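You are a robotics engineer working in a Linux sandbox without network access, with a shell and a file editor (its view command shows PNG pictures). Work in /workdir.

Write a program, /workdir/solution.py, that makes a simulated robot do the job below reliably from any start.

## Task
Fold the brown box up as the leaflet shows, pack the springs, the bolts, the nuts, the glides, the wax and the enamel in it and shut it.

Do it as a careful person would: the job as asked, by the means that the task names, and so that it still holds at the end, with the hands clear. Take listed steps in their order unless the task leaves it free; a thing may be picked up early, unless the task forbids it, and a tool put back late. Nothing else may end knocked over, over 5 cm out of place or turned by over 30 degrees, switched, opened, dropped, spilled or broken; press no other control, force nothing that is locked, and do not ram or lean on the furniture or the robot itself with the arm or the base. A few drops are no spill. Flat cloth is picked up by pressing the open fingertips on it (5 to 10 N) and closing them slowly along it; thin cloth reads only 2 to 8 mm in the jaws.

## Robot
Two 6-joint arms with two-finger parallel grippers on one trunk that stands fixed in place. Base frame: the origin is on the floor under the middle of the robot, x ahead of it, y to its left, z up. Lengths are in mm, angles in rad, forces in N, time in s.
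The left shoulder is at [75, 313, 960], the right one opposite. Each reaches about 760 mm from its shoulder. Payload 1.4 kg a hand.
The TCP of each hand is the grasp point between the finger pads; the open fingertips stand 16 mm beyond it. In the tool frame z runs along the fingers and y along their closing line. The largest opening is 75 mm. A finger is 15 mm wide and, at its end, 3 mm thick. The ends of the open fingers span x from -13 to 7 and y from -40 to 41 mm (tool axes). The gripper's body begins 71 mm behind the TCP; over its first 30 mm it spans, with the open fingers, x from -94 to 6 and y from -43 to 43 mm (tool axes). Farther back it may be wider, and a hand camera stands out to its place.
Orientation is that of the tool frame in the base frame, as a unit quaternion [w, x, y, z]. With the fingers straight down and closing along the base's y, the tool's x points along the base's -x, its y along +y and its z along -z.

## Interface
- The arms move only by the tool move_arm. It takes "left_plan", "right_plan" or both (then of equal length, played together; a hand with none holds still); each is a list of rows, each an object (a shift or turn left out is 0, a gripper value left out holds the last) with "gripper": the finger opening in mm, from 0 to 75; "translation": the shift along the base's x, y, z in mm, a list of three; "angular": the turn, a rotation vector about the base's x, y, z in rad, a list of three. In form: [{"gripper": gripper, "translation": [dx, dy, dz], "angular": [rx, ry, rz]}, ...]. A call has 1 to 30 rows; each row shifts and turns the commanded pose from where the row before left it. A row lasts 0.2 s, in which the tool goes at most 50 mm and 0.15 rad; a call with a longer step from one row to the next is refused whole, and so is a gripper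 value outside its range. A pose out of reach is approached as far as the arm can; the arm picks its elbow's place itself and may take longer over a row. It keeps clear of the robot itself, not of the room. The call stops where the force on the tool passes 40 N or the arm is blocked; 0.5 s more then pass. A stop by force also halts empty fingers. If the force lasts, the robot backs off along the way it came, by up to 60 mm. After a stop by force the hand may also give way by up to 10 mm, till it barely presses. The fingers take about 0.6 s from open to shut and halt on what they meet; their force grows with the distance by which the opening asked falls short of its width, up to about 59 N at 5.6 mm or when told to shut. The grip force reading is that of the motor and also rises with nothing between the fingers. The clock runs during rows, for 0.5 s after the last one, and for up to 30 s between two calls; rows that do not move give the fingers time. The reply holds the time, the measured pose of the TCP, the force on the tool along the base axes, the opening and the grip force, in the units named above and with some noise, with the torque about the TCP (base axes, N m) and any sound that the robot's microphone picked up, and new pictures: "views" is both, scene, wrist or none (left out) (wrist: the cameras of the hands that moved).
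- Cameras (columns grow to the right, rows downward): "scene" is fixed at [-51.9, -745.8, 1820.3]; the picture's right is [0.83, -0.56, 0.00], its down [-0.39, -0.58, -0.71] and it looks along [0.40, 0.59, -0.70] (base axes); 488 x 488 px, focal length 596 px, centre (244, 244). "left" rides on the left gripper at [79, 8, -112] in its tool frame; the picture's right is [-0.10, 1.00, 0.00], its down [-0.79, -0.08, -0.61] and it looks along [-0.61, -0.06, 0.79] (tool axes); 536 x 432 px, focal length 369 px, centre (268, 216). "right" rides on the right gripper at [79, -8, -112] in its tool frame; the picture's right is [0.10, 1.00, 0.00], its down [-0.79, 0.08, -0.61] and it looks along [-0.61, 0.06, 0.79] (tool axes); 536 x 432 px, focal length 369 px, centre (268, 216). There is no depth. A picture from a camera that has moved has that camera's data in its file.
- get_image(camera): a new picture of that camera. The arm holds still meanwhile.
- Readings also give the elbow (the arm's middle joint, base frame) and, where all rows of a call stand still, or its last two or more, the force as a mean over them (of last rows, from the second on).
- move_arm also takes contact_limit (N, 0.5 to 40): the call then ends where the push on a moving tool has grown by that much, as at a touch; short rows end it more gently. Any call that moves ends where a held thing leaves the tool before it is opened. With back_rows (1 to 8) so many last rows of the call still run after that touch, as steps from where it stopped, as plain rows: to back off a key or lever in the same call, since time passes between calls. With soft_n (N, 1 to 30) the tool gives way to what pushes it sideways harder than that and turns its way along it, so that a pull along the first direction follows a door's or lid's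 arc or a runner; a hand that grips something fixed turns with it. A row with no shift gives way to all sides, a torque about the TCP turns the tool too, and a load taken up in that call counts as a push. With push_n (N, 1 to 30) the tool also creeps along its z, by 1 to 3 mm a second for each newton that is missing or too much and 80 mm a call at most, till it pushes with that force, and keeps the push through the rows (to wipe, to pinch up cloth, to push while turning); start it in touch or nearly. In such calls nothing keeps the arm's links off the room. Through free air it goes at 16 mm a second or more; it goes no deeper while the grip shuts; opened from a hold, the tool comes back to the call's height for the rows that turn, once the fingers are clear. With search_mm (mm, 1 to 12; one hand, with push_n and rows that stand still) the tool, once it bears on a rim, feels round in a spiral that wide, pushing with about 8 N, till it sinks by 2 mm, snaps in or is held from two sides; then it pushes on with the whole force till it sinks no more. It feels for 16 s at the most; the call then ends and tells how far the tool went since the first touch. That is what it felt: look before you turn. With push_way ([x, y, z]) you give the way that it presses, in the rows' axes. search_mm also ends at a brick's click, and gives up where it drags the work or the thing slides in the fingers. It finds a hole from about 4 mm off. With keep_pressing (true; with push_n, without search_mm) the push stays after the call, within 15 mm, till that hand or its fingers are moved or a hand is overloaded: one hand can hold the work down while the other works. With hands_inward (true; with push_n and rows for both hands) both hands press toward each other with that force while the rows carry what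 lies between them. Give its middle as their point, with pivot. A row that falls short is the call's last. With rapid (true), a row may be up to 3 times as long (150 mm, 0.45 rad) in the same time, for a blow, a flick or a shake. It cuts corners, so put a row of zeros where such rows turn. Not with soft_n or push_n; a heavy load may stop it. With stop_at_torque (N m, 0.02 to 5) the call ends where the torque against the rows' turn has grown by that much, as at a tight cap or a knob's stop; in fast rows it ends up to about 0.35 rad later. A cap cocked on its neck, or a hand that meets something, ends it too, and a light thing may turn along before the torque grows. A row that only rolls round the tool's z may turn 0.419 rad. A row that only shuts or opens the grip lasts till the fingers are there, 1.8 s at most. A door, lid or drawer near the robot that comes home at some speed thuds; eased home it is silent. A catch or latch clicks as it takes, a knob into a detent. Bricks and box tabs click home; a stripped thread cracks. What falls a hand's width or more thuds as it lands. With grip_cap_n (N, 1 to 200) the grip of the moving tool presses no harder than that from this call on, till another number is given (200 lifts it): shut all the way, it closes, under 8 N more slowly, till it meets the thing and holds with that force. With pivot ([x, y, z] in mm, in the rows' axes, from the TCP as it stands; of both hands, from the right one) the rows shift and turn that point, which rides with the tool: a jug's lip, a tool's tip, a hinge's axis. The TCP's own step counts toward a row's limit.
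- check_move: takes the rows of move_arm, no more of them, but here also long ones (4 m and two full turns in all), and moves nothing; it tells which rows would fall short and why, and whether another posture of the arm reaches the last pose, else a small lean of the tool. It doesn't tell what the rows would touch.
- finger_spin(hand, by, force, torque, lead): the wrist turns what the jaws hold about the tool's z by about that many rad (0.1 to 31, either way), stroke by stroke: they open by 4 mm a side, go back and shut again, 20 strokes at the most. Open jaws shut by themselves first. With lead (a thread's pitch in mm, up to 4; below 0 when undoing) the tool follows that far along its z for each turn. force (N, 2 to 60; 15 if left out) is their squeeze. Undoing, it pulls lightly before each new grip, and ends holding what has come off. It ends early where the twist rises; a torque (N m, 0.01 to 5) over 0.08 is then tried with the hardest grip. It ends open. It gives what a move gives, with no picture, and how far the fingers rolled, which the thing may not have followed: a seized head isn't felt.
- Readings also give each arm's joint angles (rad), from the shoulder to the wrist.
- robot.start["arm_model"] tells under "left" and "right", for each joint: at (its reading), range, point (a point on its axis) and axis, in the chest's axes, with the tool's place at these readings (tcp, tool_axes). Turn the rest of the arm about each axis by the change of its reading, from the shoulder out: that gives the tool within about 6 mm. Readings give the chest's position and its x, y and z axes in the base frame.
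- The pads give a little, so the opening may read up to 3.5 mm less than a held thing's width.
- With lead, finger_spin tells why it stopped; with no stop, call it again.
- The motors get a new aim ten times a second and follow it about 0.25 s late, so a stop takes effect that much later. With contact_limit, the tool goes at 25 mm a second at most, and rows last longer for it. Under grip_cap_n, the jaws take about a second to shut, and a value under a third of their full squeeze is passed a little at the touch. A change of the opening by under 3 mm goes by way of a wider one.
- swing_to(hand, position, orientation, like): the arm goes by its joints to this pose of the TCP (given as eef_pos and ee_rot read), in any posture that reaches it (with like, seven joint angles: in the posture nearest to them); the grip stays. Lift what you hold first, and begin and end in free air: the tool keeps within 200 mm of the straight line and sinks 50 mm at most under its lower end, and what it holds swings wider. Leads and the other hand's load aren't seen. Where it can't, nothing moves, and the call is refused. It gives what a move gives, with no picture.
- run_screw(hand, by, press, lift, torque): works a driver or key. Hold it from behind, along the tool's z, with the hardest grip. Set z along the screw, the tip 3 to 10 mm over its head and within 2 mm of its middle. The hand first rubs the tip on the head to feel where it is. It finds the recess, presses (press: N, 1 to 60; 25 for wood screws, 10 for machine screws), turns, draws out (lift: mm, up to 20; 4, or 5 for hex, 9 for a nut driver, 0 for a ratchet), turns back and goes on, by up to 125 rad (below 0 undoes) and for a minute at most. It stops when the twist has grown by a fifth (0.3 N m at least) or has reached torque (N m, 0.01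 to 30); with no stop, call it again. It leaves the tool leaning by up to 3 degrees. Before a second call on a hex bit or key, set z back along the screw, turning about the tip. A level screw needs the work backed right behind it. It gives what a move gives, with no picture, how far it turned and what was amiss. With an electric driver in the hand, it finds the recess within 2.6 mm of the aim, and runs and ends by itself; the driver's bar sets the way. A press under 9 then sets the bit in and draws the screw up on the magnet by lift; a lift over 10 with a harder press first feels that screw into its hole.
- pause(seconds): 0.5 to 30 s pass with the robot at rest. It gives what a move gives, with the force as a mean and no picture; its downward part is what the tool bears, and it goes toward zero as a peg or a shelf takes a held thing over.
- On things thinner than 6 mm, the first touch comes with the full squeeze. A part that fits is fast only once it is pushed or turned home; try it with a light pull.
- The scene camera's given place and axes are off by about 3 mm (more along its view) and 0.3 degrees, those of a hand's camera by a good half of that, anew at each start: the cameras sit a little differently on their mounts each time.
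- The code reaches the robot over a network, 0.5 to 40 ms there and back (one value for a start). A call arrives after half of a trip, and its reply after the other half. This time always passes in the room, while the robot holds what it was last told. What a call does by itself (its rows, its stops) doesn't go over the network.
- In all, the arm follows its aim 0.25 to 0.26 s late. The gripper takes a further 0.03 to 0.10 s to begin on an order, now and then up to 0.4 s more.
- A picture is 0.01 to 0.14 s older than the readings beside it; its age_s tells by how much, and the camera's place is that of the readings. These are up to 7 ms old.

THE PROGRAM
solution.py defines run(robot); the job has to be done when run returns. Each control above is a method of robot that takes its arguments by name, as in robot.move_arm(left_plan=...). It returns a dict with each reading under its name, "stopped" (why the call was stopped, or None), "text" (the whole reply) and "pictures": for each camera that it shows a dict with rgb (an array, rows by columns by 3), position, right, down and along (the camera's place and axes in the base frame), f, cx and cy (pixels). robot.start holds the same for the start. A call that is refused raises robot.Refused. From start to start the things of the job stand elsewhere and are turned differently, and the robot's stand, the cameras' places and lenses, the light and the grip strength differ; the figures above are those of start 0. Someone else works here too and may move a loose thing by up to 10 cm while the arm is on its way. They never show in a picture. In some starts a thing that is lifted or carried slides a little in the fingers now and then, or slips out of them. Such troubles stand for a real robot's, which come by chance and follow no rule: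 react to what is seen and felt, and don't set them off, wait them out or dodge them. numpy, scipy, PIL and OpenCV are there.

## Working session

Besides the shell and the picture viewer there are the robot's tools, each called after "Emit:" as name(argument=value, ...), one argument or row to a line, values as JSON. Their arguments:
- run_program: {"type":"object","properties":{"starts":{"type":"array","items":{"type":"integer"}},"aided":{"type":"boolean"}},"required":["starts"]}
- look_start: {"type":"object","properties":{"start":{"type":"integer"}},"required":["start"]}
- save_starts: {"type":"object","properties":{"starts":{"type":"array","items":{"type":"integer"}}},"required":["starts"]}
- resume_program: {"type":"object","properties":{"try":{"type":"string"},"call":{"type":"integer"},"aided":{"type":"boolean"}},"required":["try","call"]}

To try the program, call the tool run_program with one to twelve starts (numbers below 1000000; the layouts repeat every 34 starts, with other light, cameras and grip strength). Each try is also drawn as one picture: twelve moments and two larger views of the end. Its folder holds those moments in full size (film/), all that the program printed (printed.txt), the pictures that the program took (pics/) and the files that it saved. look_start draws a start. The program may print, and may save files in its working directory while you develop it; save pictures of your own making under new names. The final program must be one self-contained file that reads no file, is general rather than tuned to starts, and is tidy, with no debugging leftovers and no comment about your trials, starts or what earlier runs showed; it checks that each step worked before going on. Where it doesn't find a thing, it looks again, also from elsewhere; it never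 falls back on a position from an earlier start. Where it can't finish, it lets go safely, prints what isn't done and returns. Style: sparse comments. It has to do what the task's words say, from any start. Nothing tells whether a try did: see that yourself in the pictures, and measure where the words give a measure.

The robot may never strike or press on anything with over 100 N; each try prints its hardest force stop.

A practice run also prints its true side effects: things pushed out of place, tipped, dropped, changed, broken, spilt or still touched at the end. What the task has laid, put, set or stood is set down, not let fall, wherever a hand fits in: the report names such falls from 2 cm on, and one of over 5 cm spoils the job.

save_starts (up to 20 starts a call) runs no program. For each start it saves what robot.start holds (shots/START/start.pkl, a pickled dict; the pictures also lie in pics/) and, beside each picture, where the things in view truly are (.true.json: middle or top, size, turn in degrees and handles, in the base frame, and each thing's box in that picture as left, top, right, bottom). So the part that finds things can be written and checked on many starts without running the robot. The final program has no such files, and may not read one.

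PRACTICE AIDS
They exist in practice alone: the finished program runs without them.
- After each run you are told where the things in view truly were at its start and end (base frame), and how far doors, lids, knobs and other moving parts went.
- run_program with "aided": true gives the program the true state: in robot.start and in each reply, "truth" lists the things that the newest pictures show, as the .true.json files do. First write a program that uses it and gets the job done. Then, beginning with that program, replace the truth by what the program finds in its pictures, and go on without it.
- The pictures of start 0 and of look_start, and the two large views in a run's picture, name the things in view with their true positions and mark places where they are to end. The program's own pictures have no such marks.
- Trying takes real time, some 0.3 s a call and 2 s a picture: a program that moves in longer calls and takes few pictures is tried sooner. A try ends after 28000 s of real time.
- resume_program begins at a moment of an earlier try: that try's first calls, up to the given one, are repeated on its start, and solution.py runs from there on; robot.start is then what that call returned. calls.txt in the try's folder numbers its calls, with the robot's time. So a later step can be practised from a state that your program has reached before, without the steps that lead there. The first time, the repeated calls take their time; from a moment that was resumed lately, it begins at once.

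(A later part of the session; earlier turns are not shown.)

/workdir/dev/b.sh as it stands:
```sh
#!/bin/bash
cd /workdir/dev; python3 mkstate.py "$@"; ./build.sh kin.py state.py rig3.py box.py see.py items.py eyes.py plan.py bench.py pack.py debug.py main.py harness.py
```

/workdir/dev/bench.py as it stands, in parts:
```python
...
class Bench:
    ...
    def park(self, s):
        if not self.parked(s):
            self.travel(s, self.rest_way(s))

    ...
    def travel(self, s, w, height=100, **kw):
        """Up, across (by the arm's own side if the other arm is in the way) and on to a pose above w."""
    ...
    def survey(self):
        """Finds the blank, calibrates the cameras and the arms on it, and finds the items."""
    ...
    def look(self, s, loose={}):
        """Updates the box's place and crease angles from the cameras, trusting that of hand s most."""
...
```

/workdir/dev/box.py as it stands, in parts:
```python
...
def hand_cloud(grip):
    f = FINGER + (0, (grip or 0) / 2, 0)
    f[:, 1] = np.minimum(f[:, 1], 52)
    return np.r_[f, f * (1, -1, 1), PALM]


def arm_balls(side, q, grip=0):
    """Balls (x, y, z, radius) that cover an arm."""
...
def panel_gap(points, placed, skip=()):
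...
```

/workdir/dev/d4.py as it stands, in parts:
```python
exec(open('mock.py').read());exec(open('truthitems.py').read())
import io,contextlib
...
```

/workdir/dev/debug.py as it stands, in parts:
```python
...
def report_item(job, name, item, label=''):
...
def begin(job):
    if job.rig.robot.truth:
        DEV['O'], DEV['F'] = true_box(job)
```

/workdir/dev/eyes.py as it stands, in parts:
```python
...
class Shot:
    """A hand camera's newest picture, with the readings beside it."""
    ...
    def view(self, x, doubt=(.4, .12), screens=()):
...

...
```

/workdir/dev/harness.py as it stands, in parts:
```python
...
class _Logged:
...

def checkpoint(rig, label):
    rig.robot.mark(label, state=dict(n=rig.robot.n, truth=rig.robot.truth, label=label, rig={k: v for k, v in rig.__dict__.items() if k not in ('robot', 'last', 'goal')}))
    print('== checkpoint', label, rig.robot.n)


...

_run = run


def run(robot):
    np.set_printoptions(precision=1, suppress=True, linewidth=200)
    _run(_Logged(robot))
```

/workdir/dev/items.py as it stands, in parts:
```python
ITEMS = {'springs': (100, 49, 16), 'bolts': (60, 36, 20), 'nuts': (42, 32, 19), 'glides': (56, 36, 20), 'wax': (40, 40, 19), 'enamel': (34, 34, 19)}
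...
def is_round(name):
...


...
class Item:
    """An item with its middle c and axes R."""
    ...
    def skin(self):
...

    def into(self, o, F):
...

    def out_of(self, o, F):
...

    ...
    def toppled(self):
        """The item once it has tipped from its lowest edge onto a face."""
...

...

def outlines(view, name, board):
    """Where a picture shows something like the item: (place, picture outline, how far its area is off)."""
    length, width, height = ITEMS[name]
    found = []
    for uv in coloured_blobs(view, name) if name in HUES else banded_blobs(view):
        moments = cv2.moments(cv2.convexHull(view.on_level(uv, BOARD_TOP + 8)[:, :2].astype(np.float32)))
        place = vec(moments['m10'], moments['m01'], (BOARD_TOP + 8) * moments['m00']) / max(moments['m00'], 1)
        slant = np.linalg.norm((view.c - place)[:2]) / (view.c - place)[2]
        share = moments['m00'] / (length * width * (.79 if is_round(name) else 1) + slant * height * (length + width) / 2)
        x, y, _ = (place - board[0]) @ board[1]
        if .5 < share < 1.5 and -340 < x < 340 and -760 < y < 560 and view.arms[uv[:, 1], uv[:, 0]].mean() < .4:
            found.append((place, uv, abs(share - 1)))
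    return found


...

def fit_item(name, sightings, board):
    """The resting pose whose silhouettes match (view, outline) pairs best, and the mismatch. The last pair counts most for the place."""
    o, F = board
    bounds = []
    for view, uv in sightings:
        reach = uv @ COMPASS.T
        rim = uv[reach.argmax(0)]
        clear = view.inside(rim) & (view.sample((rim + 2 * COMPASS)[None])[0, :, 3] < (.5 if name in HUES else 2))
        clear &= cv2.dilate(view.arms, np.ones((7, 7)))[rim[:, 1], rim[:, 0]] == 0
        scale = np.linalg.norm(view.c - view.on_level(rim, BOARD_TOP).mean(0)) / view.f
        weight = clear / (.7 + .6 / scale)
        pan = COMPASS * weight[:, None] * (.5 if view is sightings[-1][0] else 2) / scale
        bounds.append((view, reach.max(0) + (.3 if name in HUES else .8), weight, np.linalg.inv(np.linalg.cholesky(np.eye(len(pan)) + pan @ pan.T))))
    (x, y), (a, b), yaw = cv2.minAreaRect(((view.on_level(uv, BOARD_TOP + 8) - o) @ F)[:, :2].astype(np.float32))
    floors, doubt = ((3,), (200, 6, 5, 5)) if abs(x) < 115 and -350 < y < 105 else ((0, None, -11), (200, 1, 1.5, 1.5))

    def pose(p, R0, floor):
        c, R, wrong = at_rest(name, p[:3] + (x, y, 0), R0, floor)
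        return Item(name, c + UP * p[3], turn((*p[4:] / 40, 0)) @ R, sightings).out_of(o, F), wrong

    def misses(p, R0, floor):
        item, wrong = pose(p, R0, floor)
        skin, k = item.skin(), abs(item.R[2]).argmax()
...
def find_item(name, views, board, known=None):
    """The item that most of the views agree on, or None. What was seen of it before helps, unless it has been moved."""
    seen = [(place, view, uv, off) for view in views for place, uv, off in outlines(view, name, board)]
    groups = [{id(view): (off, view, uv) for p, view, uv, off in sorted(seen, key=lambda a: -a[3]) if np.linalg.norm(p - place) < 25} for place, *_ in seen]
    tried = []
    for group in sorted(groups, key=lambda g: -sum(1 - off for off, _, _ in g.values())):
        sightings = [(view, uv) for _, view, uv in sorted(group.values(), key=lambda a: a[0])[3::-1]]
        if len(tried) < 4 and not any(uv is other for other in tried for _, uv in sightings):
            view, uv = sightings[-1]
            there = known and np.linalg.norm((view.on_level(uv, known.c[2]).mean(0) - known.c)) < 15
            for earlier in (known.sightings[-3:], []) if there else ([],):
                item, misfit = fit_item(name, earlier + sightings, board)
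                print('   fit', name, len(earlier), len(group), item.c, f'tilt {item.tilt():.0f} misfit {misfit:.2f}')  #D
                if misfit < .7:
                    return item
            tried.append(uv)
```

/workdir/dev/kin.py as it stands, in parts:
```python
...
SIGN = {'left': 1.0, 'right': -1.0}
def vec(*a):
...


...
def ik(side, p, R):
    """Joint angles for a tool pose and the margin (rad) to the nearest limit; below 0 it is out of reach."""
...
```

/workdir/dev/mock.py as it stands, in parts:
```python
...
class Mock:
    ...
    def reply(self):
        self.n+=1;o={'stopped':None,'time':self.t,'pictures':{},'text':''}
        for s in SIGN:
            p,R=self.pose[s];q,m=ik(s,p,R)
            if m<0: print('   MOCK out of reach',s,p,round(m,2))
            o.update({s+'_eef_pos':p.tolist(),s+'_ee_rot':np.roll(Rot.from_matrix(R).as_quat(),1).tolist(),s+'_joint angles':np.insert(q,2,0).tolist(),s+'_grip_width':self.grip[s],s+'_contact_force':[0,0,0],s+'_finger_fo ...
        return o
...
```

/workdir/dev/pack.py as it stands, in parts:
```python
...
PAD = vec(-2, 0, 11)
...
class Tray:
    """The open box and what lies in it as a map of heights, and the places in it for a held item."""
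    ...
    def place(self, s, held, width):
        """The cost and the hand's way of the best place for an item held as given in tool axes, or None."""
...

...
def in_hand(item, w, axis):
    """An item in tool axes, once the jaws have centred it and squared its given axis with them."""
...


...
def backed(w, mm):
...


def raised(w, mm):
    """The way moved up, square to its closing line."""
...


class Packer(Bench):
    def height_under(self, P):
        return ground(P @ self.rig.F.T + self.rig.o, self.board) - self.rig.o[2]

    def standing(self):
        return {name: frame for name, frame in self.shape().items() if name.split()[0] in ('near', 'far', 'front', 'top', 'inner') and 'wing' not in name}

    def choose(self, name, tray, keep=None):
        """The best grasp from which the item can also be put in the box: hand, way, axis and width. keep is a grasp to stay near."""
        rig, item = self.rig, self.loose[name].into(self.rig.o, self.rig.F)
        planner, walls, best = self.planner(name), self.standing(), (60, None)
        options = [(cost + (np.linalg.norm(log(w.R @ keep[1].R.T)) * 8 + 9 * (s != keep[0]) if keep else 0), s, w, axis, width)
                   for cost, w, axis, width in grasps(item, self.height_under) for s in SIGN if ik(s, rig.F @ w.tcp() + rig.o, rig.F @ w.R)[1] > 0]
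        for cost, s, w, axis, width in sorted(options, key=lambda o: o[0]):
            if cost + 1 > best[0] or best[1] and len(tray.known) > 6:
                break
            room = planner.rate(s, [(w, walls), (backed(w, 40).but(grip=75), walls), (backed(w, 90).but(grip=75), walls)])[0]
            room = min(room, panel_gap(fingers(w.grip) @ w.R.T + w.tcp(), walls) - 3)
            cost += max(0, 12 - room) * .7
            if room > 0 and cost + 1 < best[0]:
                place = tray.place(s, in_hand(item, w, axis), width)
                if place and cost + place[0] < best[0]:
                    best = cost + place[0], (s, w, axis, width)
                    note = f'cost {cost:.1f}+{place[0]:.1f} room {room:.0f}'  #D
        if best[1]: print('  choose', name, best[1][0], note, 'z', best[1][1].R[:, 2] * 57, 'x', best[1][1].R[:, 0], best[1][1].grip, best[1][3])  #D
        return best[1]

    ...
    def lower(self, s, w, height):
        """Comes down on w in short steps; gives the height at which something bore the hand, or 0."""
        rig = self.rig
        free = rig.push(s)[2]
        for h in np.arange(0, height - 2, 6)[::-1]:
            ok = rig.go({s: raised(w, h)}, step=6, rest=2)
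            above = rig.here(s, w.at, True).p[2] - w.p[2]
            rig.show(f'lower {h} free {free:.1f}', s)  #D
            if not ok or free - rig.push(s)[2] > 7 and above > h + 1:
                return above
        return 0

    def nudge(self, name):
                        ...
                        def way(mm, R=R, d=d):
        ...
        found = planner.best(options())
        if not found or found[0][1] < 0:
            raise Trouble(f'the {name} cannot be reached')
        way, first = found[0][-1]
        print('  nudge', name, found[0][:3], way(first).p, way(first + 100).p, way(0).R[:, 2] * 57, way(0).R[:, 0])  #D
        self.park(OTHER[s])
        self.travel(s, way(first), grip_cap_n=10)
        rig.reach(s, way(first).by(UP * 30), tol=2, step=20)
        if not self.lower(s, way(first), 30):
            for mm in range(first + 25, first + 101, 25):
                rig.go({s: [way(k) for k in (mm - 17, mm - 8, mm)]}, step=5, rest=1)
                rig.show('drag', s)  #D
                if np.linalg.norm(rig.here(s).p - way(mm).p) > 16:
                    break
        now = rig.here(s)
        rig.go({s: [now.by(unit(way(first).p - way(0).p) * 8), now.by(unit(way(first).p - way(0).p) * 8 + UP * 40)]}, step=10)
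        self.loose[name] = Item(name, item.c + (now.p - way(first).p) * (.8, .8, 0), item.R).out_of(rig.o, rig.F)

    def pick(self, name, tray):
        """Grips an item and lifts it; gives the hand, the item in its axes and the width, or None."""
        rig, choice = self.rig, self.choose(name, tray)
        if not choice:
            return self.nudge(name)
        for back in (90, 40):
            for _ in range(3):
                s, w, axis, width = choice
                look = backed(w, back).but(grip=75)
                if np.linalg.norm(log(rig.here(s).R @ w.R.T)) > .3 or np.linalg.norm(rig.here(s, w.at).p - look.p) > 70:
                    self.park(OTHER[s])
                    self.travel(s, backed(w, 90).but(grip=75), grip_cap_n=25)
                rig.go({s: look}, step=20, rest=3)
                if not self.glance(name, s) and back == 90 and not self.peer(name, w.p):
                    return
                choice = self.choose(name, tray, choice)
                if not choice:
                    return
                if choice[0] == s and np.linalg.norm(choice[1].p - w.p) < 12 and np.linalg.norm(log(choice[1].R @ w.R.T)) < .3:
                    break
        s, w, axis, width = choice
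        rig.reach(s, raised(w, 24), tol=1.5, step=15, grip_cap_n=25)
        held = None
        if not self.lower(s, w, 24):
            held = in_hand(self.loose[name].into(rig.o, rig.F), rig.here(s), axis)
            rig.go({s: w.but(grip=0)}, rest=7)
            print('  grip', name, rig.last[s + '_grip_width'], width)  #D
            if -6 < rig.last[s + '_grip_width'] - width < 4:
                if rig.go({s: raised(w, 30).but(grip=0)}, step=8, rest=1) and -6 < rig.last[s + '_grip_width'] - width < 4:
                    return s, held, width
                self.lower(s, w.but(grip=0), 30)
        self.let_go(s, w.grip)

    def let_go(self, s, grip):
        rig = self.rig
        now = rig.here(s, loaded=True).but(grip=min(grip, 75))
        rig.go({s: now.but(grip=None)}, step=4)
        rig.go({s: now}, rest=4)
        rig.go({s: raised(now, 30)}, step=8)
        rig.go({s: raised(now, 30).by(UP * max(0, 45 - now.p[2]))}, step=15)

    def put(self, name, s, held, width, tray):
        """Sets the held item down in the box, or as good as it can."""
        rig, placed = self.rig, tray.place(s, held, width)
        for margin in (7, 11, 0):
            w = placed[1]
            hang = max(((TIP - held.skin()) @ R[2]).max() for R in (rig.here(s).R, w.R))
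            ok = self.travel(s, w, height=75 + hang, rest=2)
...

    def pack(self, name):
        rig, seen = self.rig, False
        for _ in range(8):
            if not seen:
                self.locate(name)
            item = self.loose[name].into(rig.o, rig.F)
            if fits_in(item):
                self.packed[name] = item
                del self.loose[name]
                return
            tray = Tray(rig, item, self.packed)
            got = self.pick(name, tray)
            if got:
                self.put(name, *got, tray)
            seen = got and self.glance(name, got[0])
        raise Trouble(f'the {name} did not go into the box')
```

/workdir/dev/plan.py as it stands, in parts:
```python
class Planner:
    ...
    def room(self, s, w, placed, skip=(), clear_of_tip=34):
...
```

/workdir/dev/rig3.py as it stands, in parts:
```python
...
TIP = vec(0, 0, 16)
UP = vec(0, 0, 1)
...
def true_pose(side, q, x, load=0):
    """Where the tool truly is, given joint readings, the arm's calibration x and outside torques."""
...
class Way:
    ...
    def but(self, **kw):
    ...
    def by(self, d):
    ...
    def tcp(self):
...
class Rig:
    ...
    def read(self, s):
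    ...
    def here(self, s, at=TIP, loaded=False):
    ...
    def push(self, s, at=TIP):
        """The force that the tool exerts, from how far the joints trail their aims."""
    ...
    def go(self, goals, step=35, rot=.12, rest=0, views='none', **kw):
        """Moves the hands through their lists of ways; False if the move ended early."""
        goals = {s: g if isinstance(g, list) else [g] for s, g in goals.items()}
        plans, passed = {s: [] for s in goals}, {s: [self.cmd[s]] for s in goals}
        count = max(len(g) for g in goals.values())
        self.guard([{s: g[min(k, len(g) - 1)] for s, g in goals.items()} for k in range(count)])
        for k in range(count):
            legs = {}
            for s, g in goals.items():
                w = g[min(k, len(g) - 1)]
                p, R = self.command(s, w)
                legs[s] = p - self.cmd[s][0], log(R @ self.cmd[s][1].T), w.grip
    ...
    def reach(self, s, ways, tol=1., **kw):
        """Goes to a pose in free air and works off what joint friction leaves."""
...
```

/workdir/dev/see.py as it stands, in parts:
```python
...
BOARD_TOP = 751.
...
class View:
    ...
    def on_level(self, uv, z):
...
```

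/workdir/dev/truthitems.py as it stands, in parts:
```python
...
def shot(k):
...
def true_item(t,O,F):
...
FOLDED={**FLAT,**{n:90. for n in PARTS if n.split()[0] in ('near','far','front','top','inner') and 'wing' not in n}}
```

```bash
cd /workdir/dev; python3 - <<'EOF'
s=open('pack.py').read()
a=s.index("        s, w, axis, width = choice\n        rig.reach(s, raised(w, 24)");b=s.index("    def pack(self")
s=s[:a]+'''        s, w, axis, width = choice
        rig.reach(s, raised(w, 24), tol=1.5, step=15, grip_cap_n=25)
        above = self.lower(s, w, 24)
        if above < 5:
            shut = raised(w, above + (above > 0)).but(grip=0)
            held = in_hand(self.loose[name].into(rig.o, rig.F), rig.here(s), axis)
            rig.go({s: shut}, rest=7)
            print('  grip', name, rig.last[s + '_grip_width'], width)  #D
            if -6 < rig.last[s + '_grip_width'] - width < 5:
                self.carrier = s
                if rig.go({s: [raised(shut, 30), backed(raised(shut, 30), 45)]}, step=10) and rig.last[s + '_grip_width'] > width - 6:
                    return s, held, width
                return self.set_down()
        self.let_go(s, w.grip)

    def let_go(self, s, grip):
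        rig = self.rig
        now = rig.here(s, loaded=True)
        rig.go({s: now}, step=4)
        rig.go({s: now.but(grip=min(grip, 75))}, rest=4)
        clear = raised(now, 30)
        clear = clear.by(UP * max(0, 70 - clear.p[2]))
        rig.go({s: [raised(now, 10), raised(now, 30), clear, backed(clear, 15).but(grip=75)]}, step=12, rest=3)
        self.carrier = None

    def set_down(self):
        """Lowers what a hand still carries onto whatever is under it."""
        rig, s = self.rig, self.carrier
        now = rig.here(s)
        if rig.last[s + '_grip_width'] > 8:
            self.lower(s, raised(now, -now.p[2] - 8), now.p[2] + 8)
        self.let_go(s, rig.last[s + '_grip_width'] + 12)

    def put(self, name, s, held, width, tray):
        """Sets the held item down in the box. Where it lands on another's edge, it tries again with more room."""
        rig, placed = self.rig, tray.place(s, held, width)
        for margin in (7, 11, None):
            if not placed:
                break
            w = placed[1]
            hang = max(((TIP - held.skin()) @ R[2]).max() for R in (rig.here(s).R, w.R))
            if not self.travel(s, w, height=75 + hang, rest=2):
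                break
            self.look(s)
            if not rig.reach(s, raised(w, 26), tol=1.5, step=15) or rig.last[s + '_grip_width'] < width - 6:
                break
            placed = self.lower(s, w, 26) > 9 and margin and Tray(rig, self.loose[name], self.packed, margin).place(s, held, width)
            if not placed:
                self.carrier = None
        now = rig.here(s, loaded=True)
        self.loose[name] = held.out_of(now.tcp(), now.R).toppled().out_of(rig.o, rig.F)
        report_item(self, name, self.loose[name], 'put')  #D
        if self.carrier:
            self.set_down()
        else:
            self.let_go(s, width + 12)

'''+s[b:]
s=s.replace('''                choice = self.choose(name, tray, choice)
                if not choice:
                    return
''','''                choice = self.choose(name, tray, choice)
                if not choice:
                    return
''').replace("class Packer(Bench):\n","class Packer(Bench):\n    carrier = None\n\n")
s=s.replace("""        if not self.lower(s, way(first), 30):
""","""        if self.lower(s, way(first), 30) < 5:
""").replace("            return self.nudge(name)\n","            return self.nudge(name)\n")
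s=s.replace("            if not ok or free - rig.push(s)[2] > 7 and above > h + 1:\n                return above","            if not ok or free - rig.push(s)[2] > 7 and above > h + 1:\n                return max(above, 0)")
s=s.replace("""                place = tray.place(s, in_hand(item, w, axis), width)
""","""                place = tray.place(s, in_hand(item, w, axis), width)
""")
open('pack.py','w').write(s)
s=open('rig3.py').read()
s=s.replace("        goals = {s: g if isinstance(g, list) else [g] for s, g in goals.items()}\n","        goals, self.slipped = {s: g if isinstance(g, list) else [g] for s, g in goals.items()}, False\n")
open('rig3.py','w').write(s)
s=open('items.py').read()
s=s.replace("def outlines(view, name, board):","def outlines(view, name, board, z):").replace("view.on_level(uv, BOARD_TOP + 8)[:, :2].astype(np.float32)))\n        place = vec(moments['m10'], moments['m01'], (BOARD_TOP + 8) * moments['m00'])","view.on_level(uv, z)[:, :2].astype(np.float32)))\n        place = vec(moments['m10'], moments['m01'], z * moments['m00'])")
s=s.replace("def fit_item(name, sightings, board):","def fit_item(name, sightings, board, height):").replace("cv2.minAreaRect(((view.on_level(uv, BOARD_TOP + 8) - o)","cv2.minAreaRect(((view.on_level(uv, BOARD_TOP + height + 8) - o)").replace("((3,), (200, 6, 5, 5))","((max(height, 3),), (200, 6, 5, 5))")
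s=s.replace("""    seen = [(place, view, uv, off) for view in views for place, uv, off in outlines(view, name, board)]
""","""    height = known.skin()[:, 2].min() - BOARD_TOP if known else 0
    height *= 0 < height < 30
    seen = [(place, view, uv, off) for view in views for place, uv, off in outlines(view, name, board, BOARD_TOP + height + 8)]
""").replace("earlier + sightings, board)","earlier + sightings, board, height)")
open('items.py','w').write(s)
s=open('harness.py').read()
s=s[:s.index("def checkpoint")]+'''_run = run


def run(robot):
    import sys, traceback
    np.set_printoptions(precision=1, suppress=True, linewidth=200)
    out, sys.stdout = sys.stdout, open('out.txt', 'w', buffering=1)
    try:
        _run(_Logged(robot))
    except Exception:
        traceback.print_exc(file=sys.stdout)
        print(traceback.format_exc()[-300:], file=out)
    sys.stdout = out
    print(' '.join(l.strip()[:70] for l in open('out.txt') if l.startswith('!!') or l.startswith('Not done'))[-300:])
'''
open('harness.py','w').write(s)
EOF
cat > main.py <<'EOF'


def run(robot):
    job = Packer(robot)
    begin(job)
    job.survey()
    for name, item in job.loose.items():
        report_item(job, name, item, 'survey')
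    for name in ITEMS:
        print('==', name, robot.n, round(job.rig.last['time']))
        try:
            job.pack(name)
        except Trouble as e:
            print('!!', name, e)
            if job.carrier:
                job.set_down()
    for s in SIGN:
        job.park(s)
    job.look('left')
    for name, item in job.packed.items():
        report_item(job, name, item.out_of(job.rig.o, job.rig.F), 'end')
    print('== end', robot.n, round(job.rig.last['time']))
EOF
cat > p.sh <<'EOF'
#!/bin/bash
cd /workdir/runs; d=$(ls -d ${1:-0}* | tail -1); cut -c1-${2:-170} $d/out.txt
EOF
./b.sh
cat > d5.py <<'EOF'
exec(open('mock.py').read());exec(open('truthitems.py').read())
import io,contextlib
def one(k):
    global find_item
    S,T,O,F=shot(k);r=Mock(S);job=Packer(r);job.board=job.rig.o,job.rig.F=O,F;job.angle=dict(FOLDED)
    W={n:true_item(T[n],O,F) if n in T else Item(n,vec(O[0],O[1]-450,761),np.eye(3)) for n in ITEMS};job.loose=dict(W);job.rig.cal={s:np.zeros(18) for s in SIGN}
    rep=r.reply;H={}
    def reply():
        o=rep();o['pictures']=S['pictures'];job.rig.last=o
        for s in SIGN:
            w=job.rig.here(s);p,R=F@w.tcp()+O,F@w.R
            if s in H:
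                n,h=H[s];W[n]=h.out_of(p,R)
                if r.grip[s]>0: W[n]=W[n].toppled();del H[s]
            if r.grip[s]==0 and s not in H:
                for n,it in W.items():
                    h=it.into(p,R)
                    if np.linalg.norm(h.c-PAD)<16 and abs(h.c[1])<8: H[s]=n,h
            if s in H: o[s+'_grip_width']=np.ptp(H[s][1].skin()[:,1]) if abs(H[s][1].R[1]).max()>.999 or is_round(H[s][0]) else 2*H[s][1].half[abs(H[s][1].R[1]).argmax()]
        return o
    r.reply=reply
    find_item=lambda name,*a:W[name]
    Packer.look=lambda *a:None
    Shot.view=lambda *a,**k:None
    nudge=Packer.nudge
    def nd(name): nudge(job,name);W[name]=job.loose[name]
    job.nudge=nd
    t=time.time()
    with contextlib.redirect_stdout(io.StringIO()) as f:
        for s in SIGN: job.park(s)
        for n in ITEMS:
            try: job.pack(n)
            except Trouble as e: print('!!',e)
    worst={}
    for n,s,p,R,g in r.trail:
        q=ik(s,p,R)[0];p,R=true_pose(s,q,np.zeros(18));hand=(hand_cloud(max(g,30))@R.T+p-O);b=arm_balls(s,q,g)
        for key,v in dict(leaf=(200+.3*hand[:,2]-hand[:,0])[abs(hand[:,1])<260].min(initial=99),box=panel_gap(hand@F,job.standing()),stand=(np.hypot(np.maximum(b[:,0]-162,0),np.maximum(b[:,2]-893,0))-b[:,3])[b[:,2]>815].min()).items():
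            worst[key]=min(worst.get(key,(99,)),(round(v),n))
    L=f.getvalue().splitlines();open(f'/tmp/d5_{k}.txt','w').write(f.getvalue())
    return f'{k} calls {r.n} t {r.t:.0f} cpu {time.time()-t:.0f} {worst}\n'+''.join(l[:170]+'\n' for l in L if any(a in l for a in ('!!','nudge','REACH','MOCK')))[:900]
from multiprocessing import Pool
print(''.join(Pool(2).map(one,list(map(int,sys.argv[1:])),1)))
EOF
export OMP_NUM_THREADS=1 OPENBLAS_NUM_THREADS=1; time python3 d5.py 0 7 14 18
```

```text
0 calls 254 t 424 cpu 55 {'leaf': (71, 17), 'box': (0, 251), 'stand': (59, 0)}
  nudge enamel (np.float64(-4.188694819656458), 15, np.float64(19.188694819656458)) [ 213.4 -404.8   -5.8] [ 113.6 -410.7    5.2] [ 35.    2.1 -44.9] [0.  1.  0.1]
  nudge enamel (np.float64(6.746627012307025), 15, np.float64(8.253372987692975)) [ 114.2 -410.7    4.2] [  14.4 -416.6    4.2] [ 19.5   1.2 -53.6] [0. 1. 0.]
  nudge enamel (np.float64(13.493193424500078), 15, np.float64(1.5068065754999225)) [  31.2 -403.     3. ] [ -52.3 -458.     3. ] [  0.   0. -57.] [0. 1. 0.]
7 calls 191 t 332 cpu 28 {'leaf': (7, 18), 'box': (5, 29), 'stand': (-14, 76)}
  nudge nuts (np.float64(-37.64693647345763), np.float64(3.0523301260297444), np.float64(40.69926659948737)) [-182.5  254.7   -2.2] [-170.2  155.4    4.8] [-26.3  11.1 -4
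14 calls 190 t 312 cpu 47 {'leaf': (-3, 11), 'box': (4, 41), 'stand': (63, 0)}
  nudge springs (np.float64(-4.972363860098717), 15, np.float64(19.972363860098717)) [236.  371.1  -5.8] [165.3 300.3   5.2] [ 33.9   9.1 -44.9] [-0.2  1.   0.1]
18 calls 193 t 320 cpu 45 {'leaf': (82, 16), 'box': (4, 41), 'stand': (72, 10)}
  nudge springs (np.float64(-9.869786146733368), 15, np.float64(24.869786146733368)) [174.2 389.1  -5.8] [147.5 292.7   5.2] [ 34.    8.8 -44.9] [ 0.3 -0.9  0.1]

real	1m41.321s
user	2m38.539s
sys	0m0.355s
```

```bash
cd /workdir/dev; grep -v "lower\|drag" /tmp/d5_7.txt | cut -c1-200 | head -24;  grep -v "lower\|drag" /tmp/d5_0.txt | cut -c1-200 | tail -12; grep -v "lower\|drag" /tmp/d5_14.txt | cut -c1-200 | head -8
```

```text
3 spot springs [524. 380. 759.] None
  choose springs left cost 0.0+0.3 room 15 z [  0.   0. -57.] x [-0.1 -1.   0. ] 75 49.0
6 spot springs [524. 380. 759.] None
  choose springs left cost 0.0+0.3 room 15 z [  0.   0. -57.] x [-0.1 -1.   0. ] 75 49.0
8 spot springs [524. 380. 759.] None
  choose springs left cost 0.0+0.3 room 15 z [  0.   0. -57.] x [-0.1 -1.   0. ] 75 49.0
  grip springs 49.97007515524589 49.0
28 put springs [408.6  57.3 758.5] None
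32 spot springs [409.3  59.3 755.8] None
34 spot bolts [369. 407. 756.] None
  choose bolts left cost 0.6+1.4 room 15 z [ -5.3 -10.1 -55.8] x [-0.9  0.5 -0. ] 62.0 36.0
37 spot bolts [369. 407. 756.] None
  choose bolts left cost 0.6+1.4 room 15 z [ -5.3 -10.1 -55.8] x [-0.9  0.5 -0. ] 62.0 36.0
39 spot bolts [369. 407. 756.] None
  choose bolts left cost 0.6+1.4 room 15 z [ -5.3 -10.1 -55.8] x [-0.9  0.5 -0. ] 62.0 36.0
  grip bolts 36.46217542519161 36.0
58 put bolts [308.4  80.7 761. ] None
62 spot bolts [308.3  81.  758.5] None
63 spot nuts [183. 248. 759.] None
  nudge nuts (np.float64(-37.64693647345763), np.float64(3.0523301260297444), np.float64(40.69926659948737)) [-182.5  254.7   -2.2] [-170.2  155.4    4.8] [-26.3  11.1 -49.4] [-0.3 -0.9 -0. ]
78 spot nuts [226.  172.1 857.7] None
  choose nuts left cost 1.2+16.7 room 14 z [-13.8  -0.1 -55.3] x [-1.  -0.   0.2] 68.0 42.0
81 spot nuts [226.  172.1 857.7] None
  choose nuts left cost 1.2+16.7 room 14 z [-13.8  -0.1 -55.3] x [-1.  -0.   0.2] 68.0 42.0
  nudge enamel (np.float64(6.746627012307025), 15, np.float64(8.253372987692975)) [ 114.2 -410.7    4.2] [  14.4 -416.6    4.2] [ 19.5   1.2 -53.6] [0. 1. 0.]
212 spot enamel [ 499.3 -273.7  744.7] None
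  nudge enamel (np.float64(13.493193424500078), 15, np.float64(1.5068065754999225)) [  31.2 -403.     3. ] [ -52.3 -458.     3. ] [  0.   0. -57.] [0. 1. 0.]
226 spot enamel [ 398.3 -335.7  847.4] None
  choose enamel right cost 1.7+18.2 room 13 z [  6.3 -12.3 -55.3] x [ 0.4 -0.9  0.2] 60.0 34.0
229 spot enamel [ 398.3 -335.7  847.4] None
  choose enamel right cost 1.7+18.2 room 13 z [  6.3 -12.3 -55.3] x [ 0.4 -0.9  0.2] 60.0 34.0
231 spot enamel [ 398.3 -335.7  847.4] None
  choose enamel right cost 1.7+18.2 room 13 z [  6.3 -12.3 -55.3] x [ 0.4 -0.9  0.2] 60.0 34.0
  grip enamel 34.154472713732936 34.0
250 put enamel [511.5  79.2 764.9] None
254 spot enamel [513.6  76.6 762.2] None
3 spot springs [632. 454. 756.] None
  nudge springs (np.float64(-4.972363860098717), 15, np.float64(19.972363860098717)) [236.  371.1  -5.8] [165.3 300.3   5.2] [ 33.9   9.1 -44.9] [-0.2  1.   0.1]
17 spot springs [548.5 351.9 832.4] None
  choose springs left cost 1.2+1.0 room 15 z [ 11.8   7.1 -55.3] x [-0.8 -0.5 -0.2] 75 49.0
19 spot springs [548.5 351.9 832.4] None
  choose springs left cost 1.2+1.0 room 15 z [ 11.8   7.1 -55.3] x [-0.8 -0.5 -0.2] 75 49.0
21 spot springs [548.5 351.9 832.4] None
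  choose springs left cost 1.2+1.0 room 15 z [ 11.8   7.1 -55.3] x [-0.8 -0.5 -0.2] 75 49.0
```

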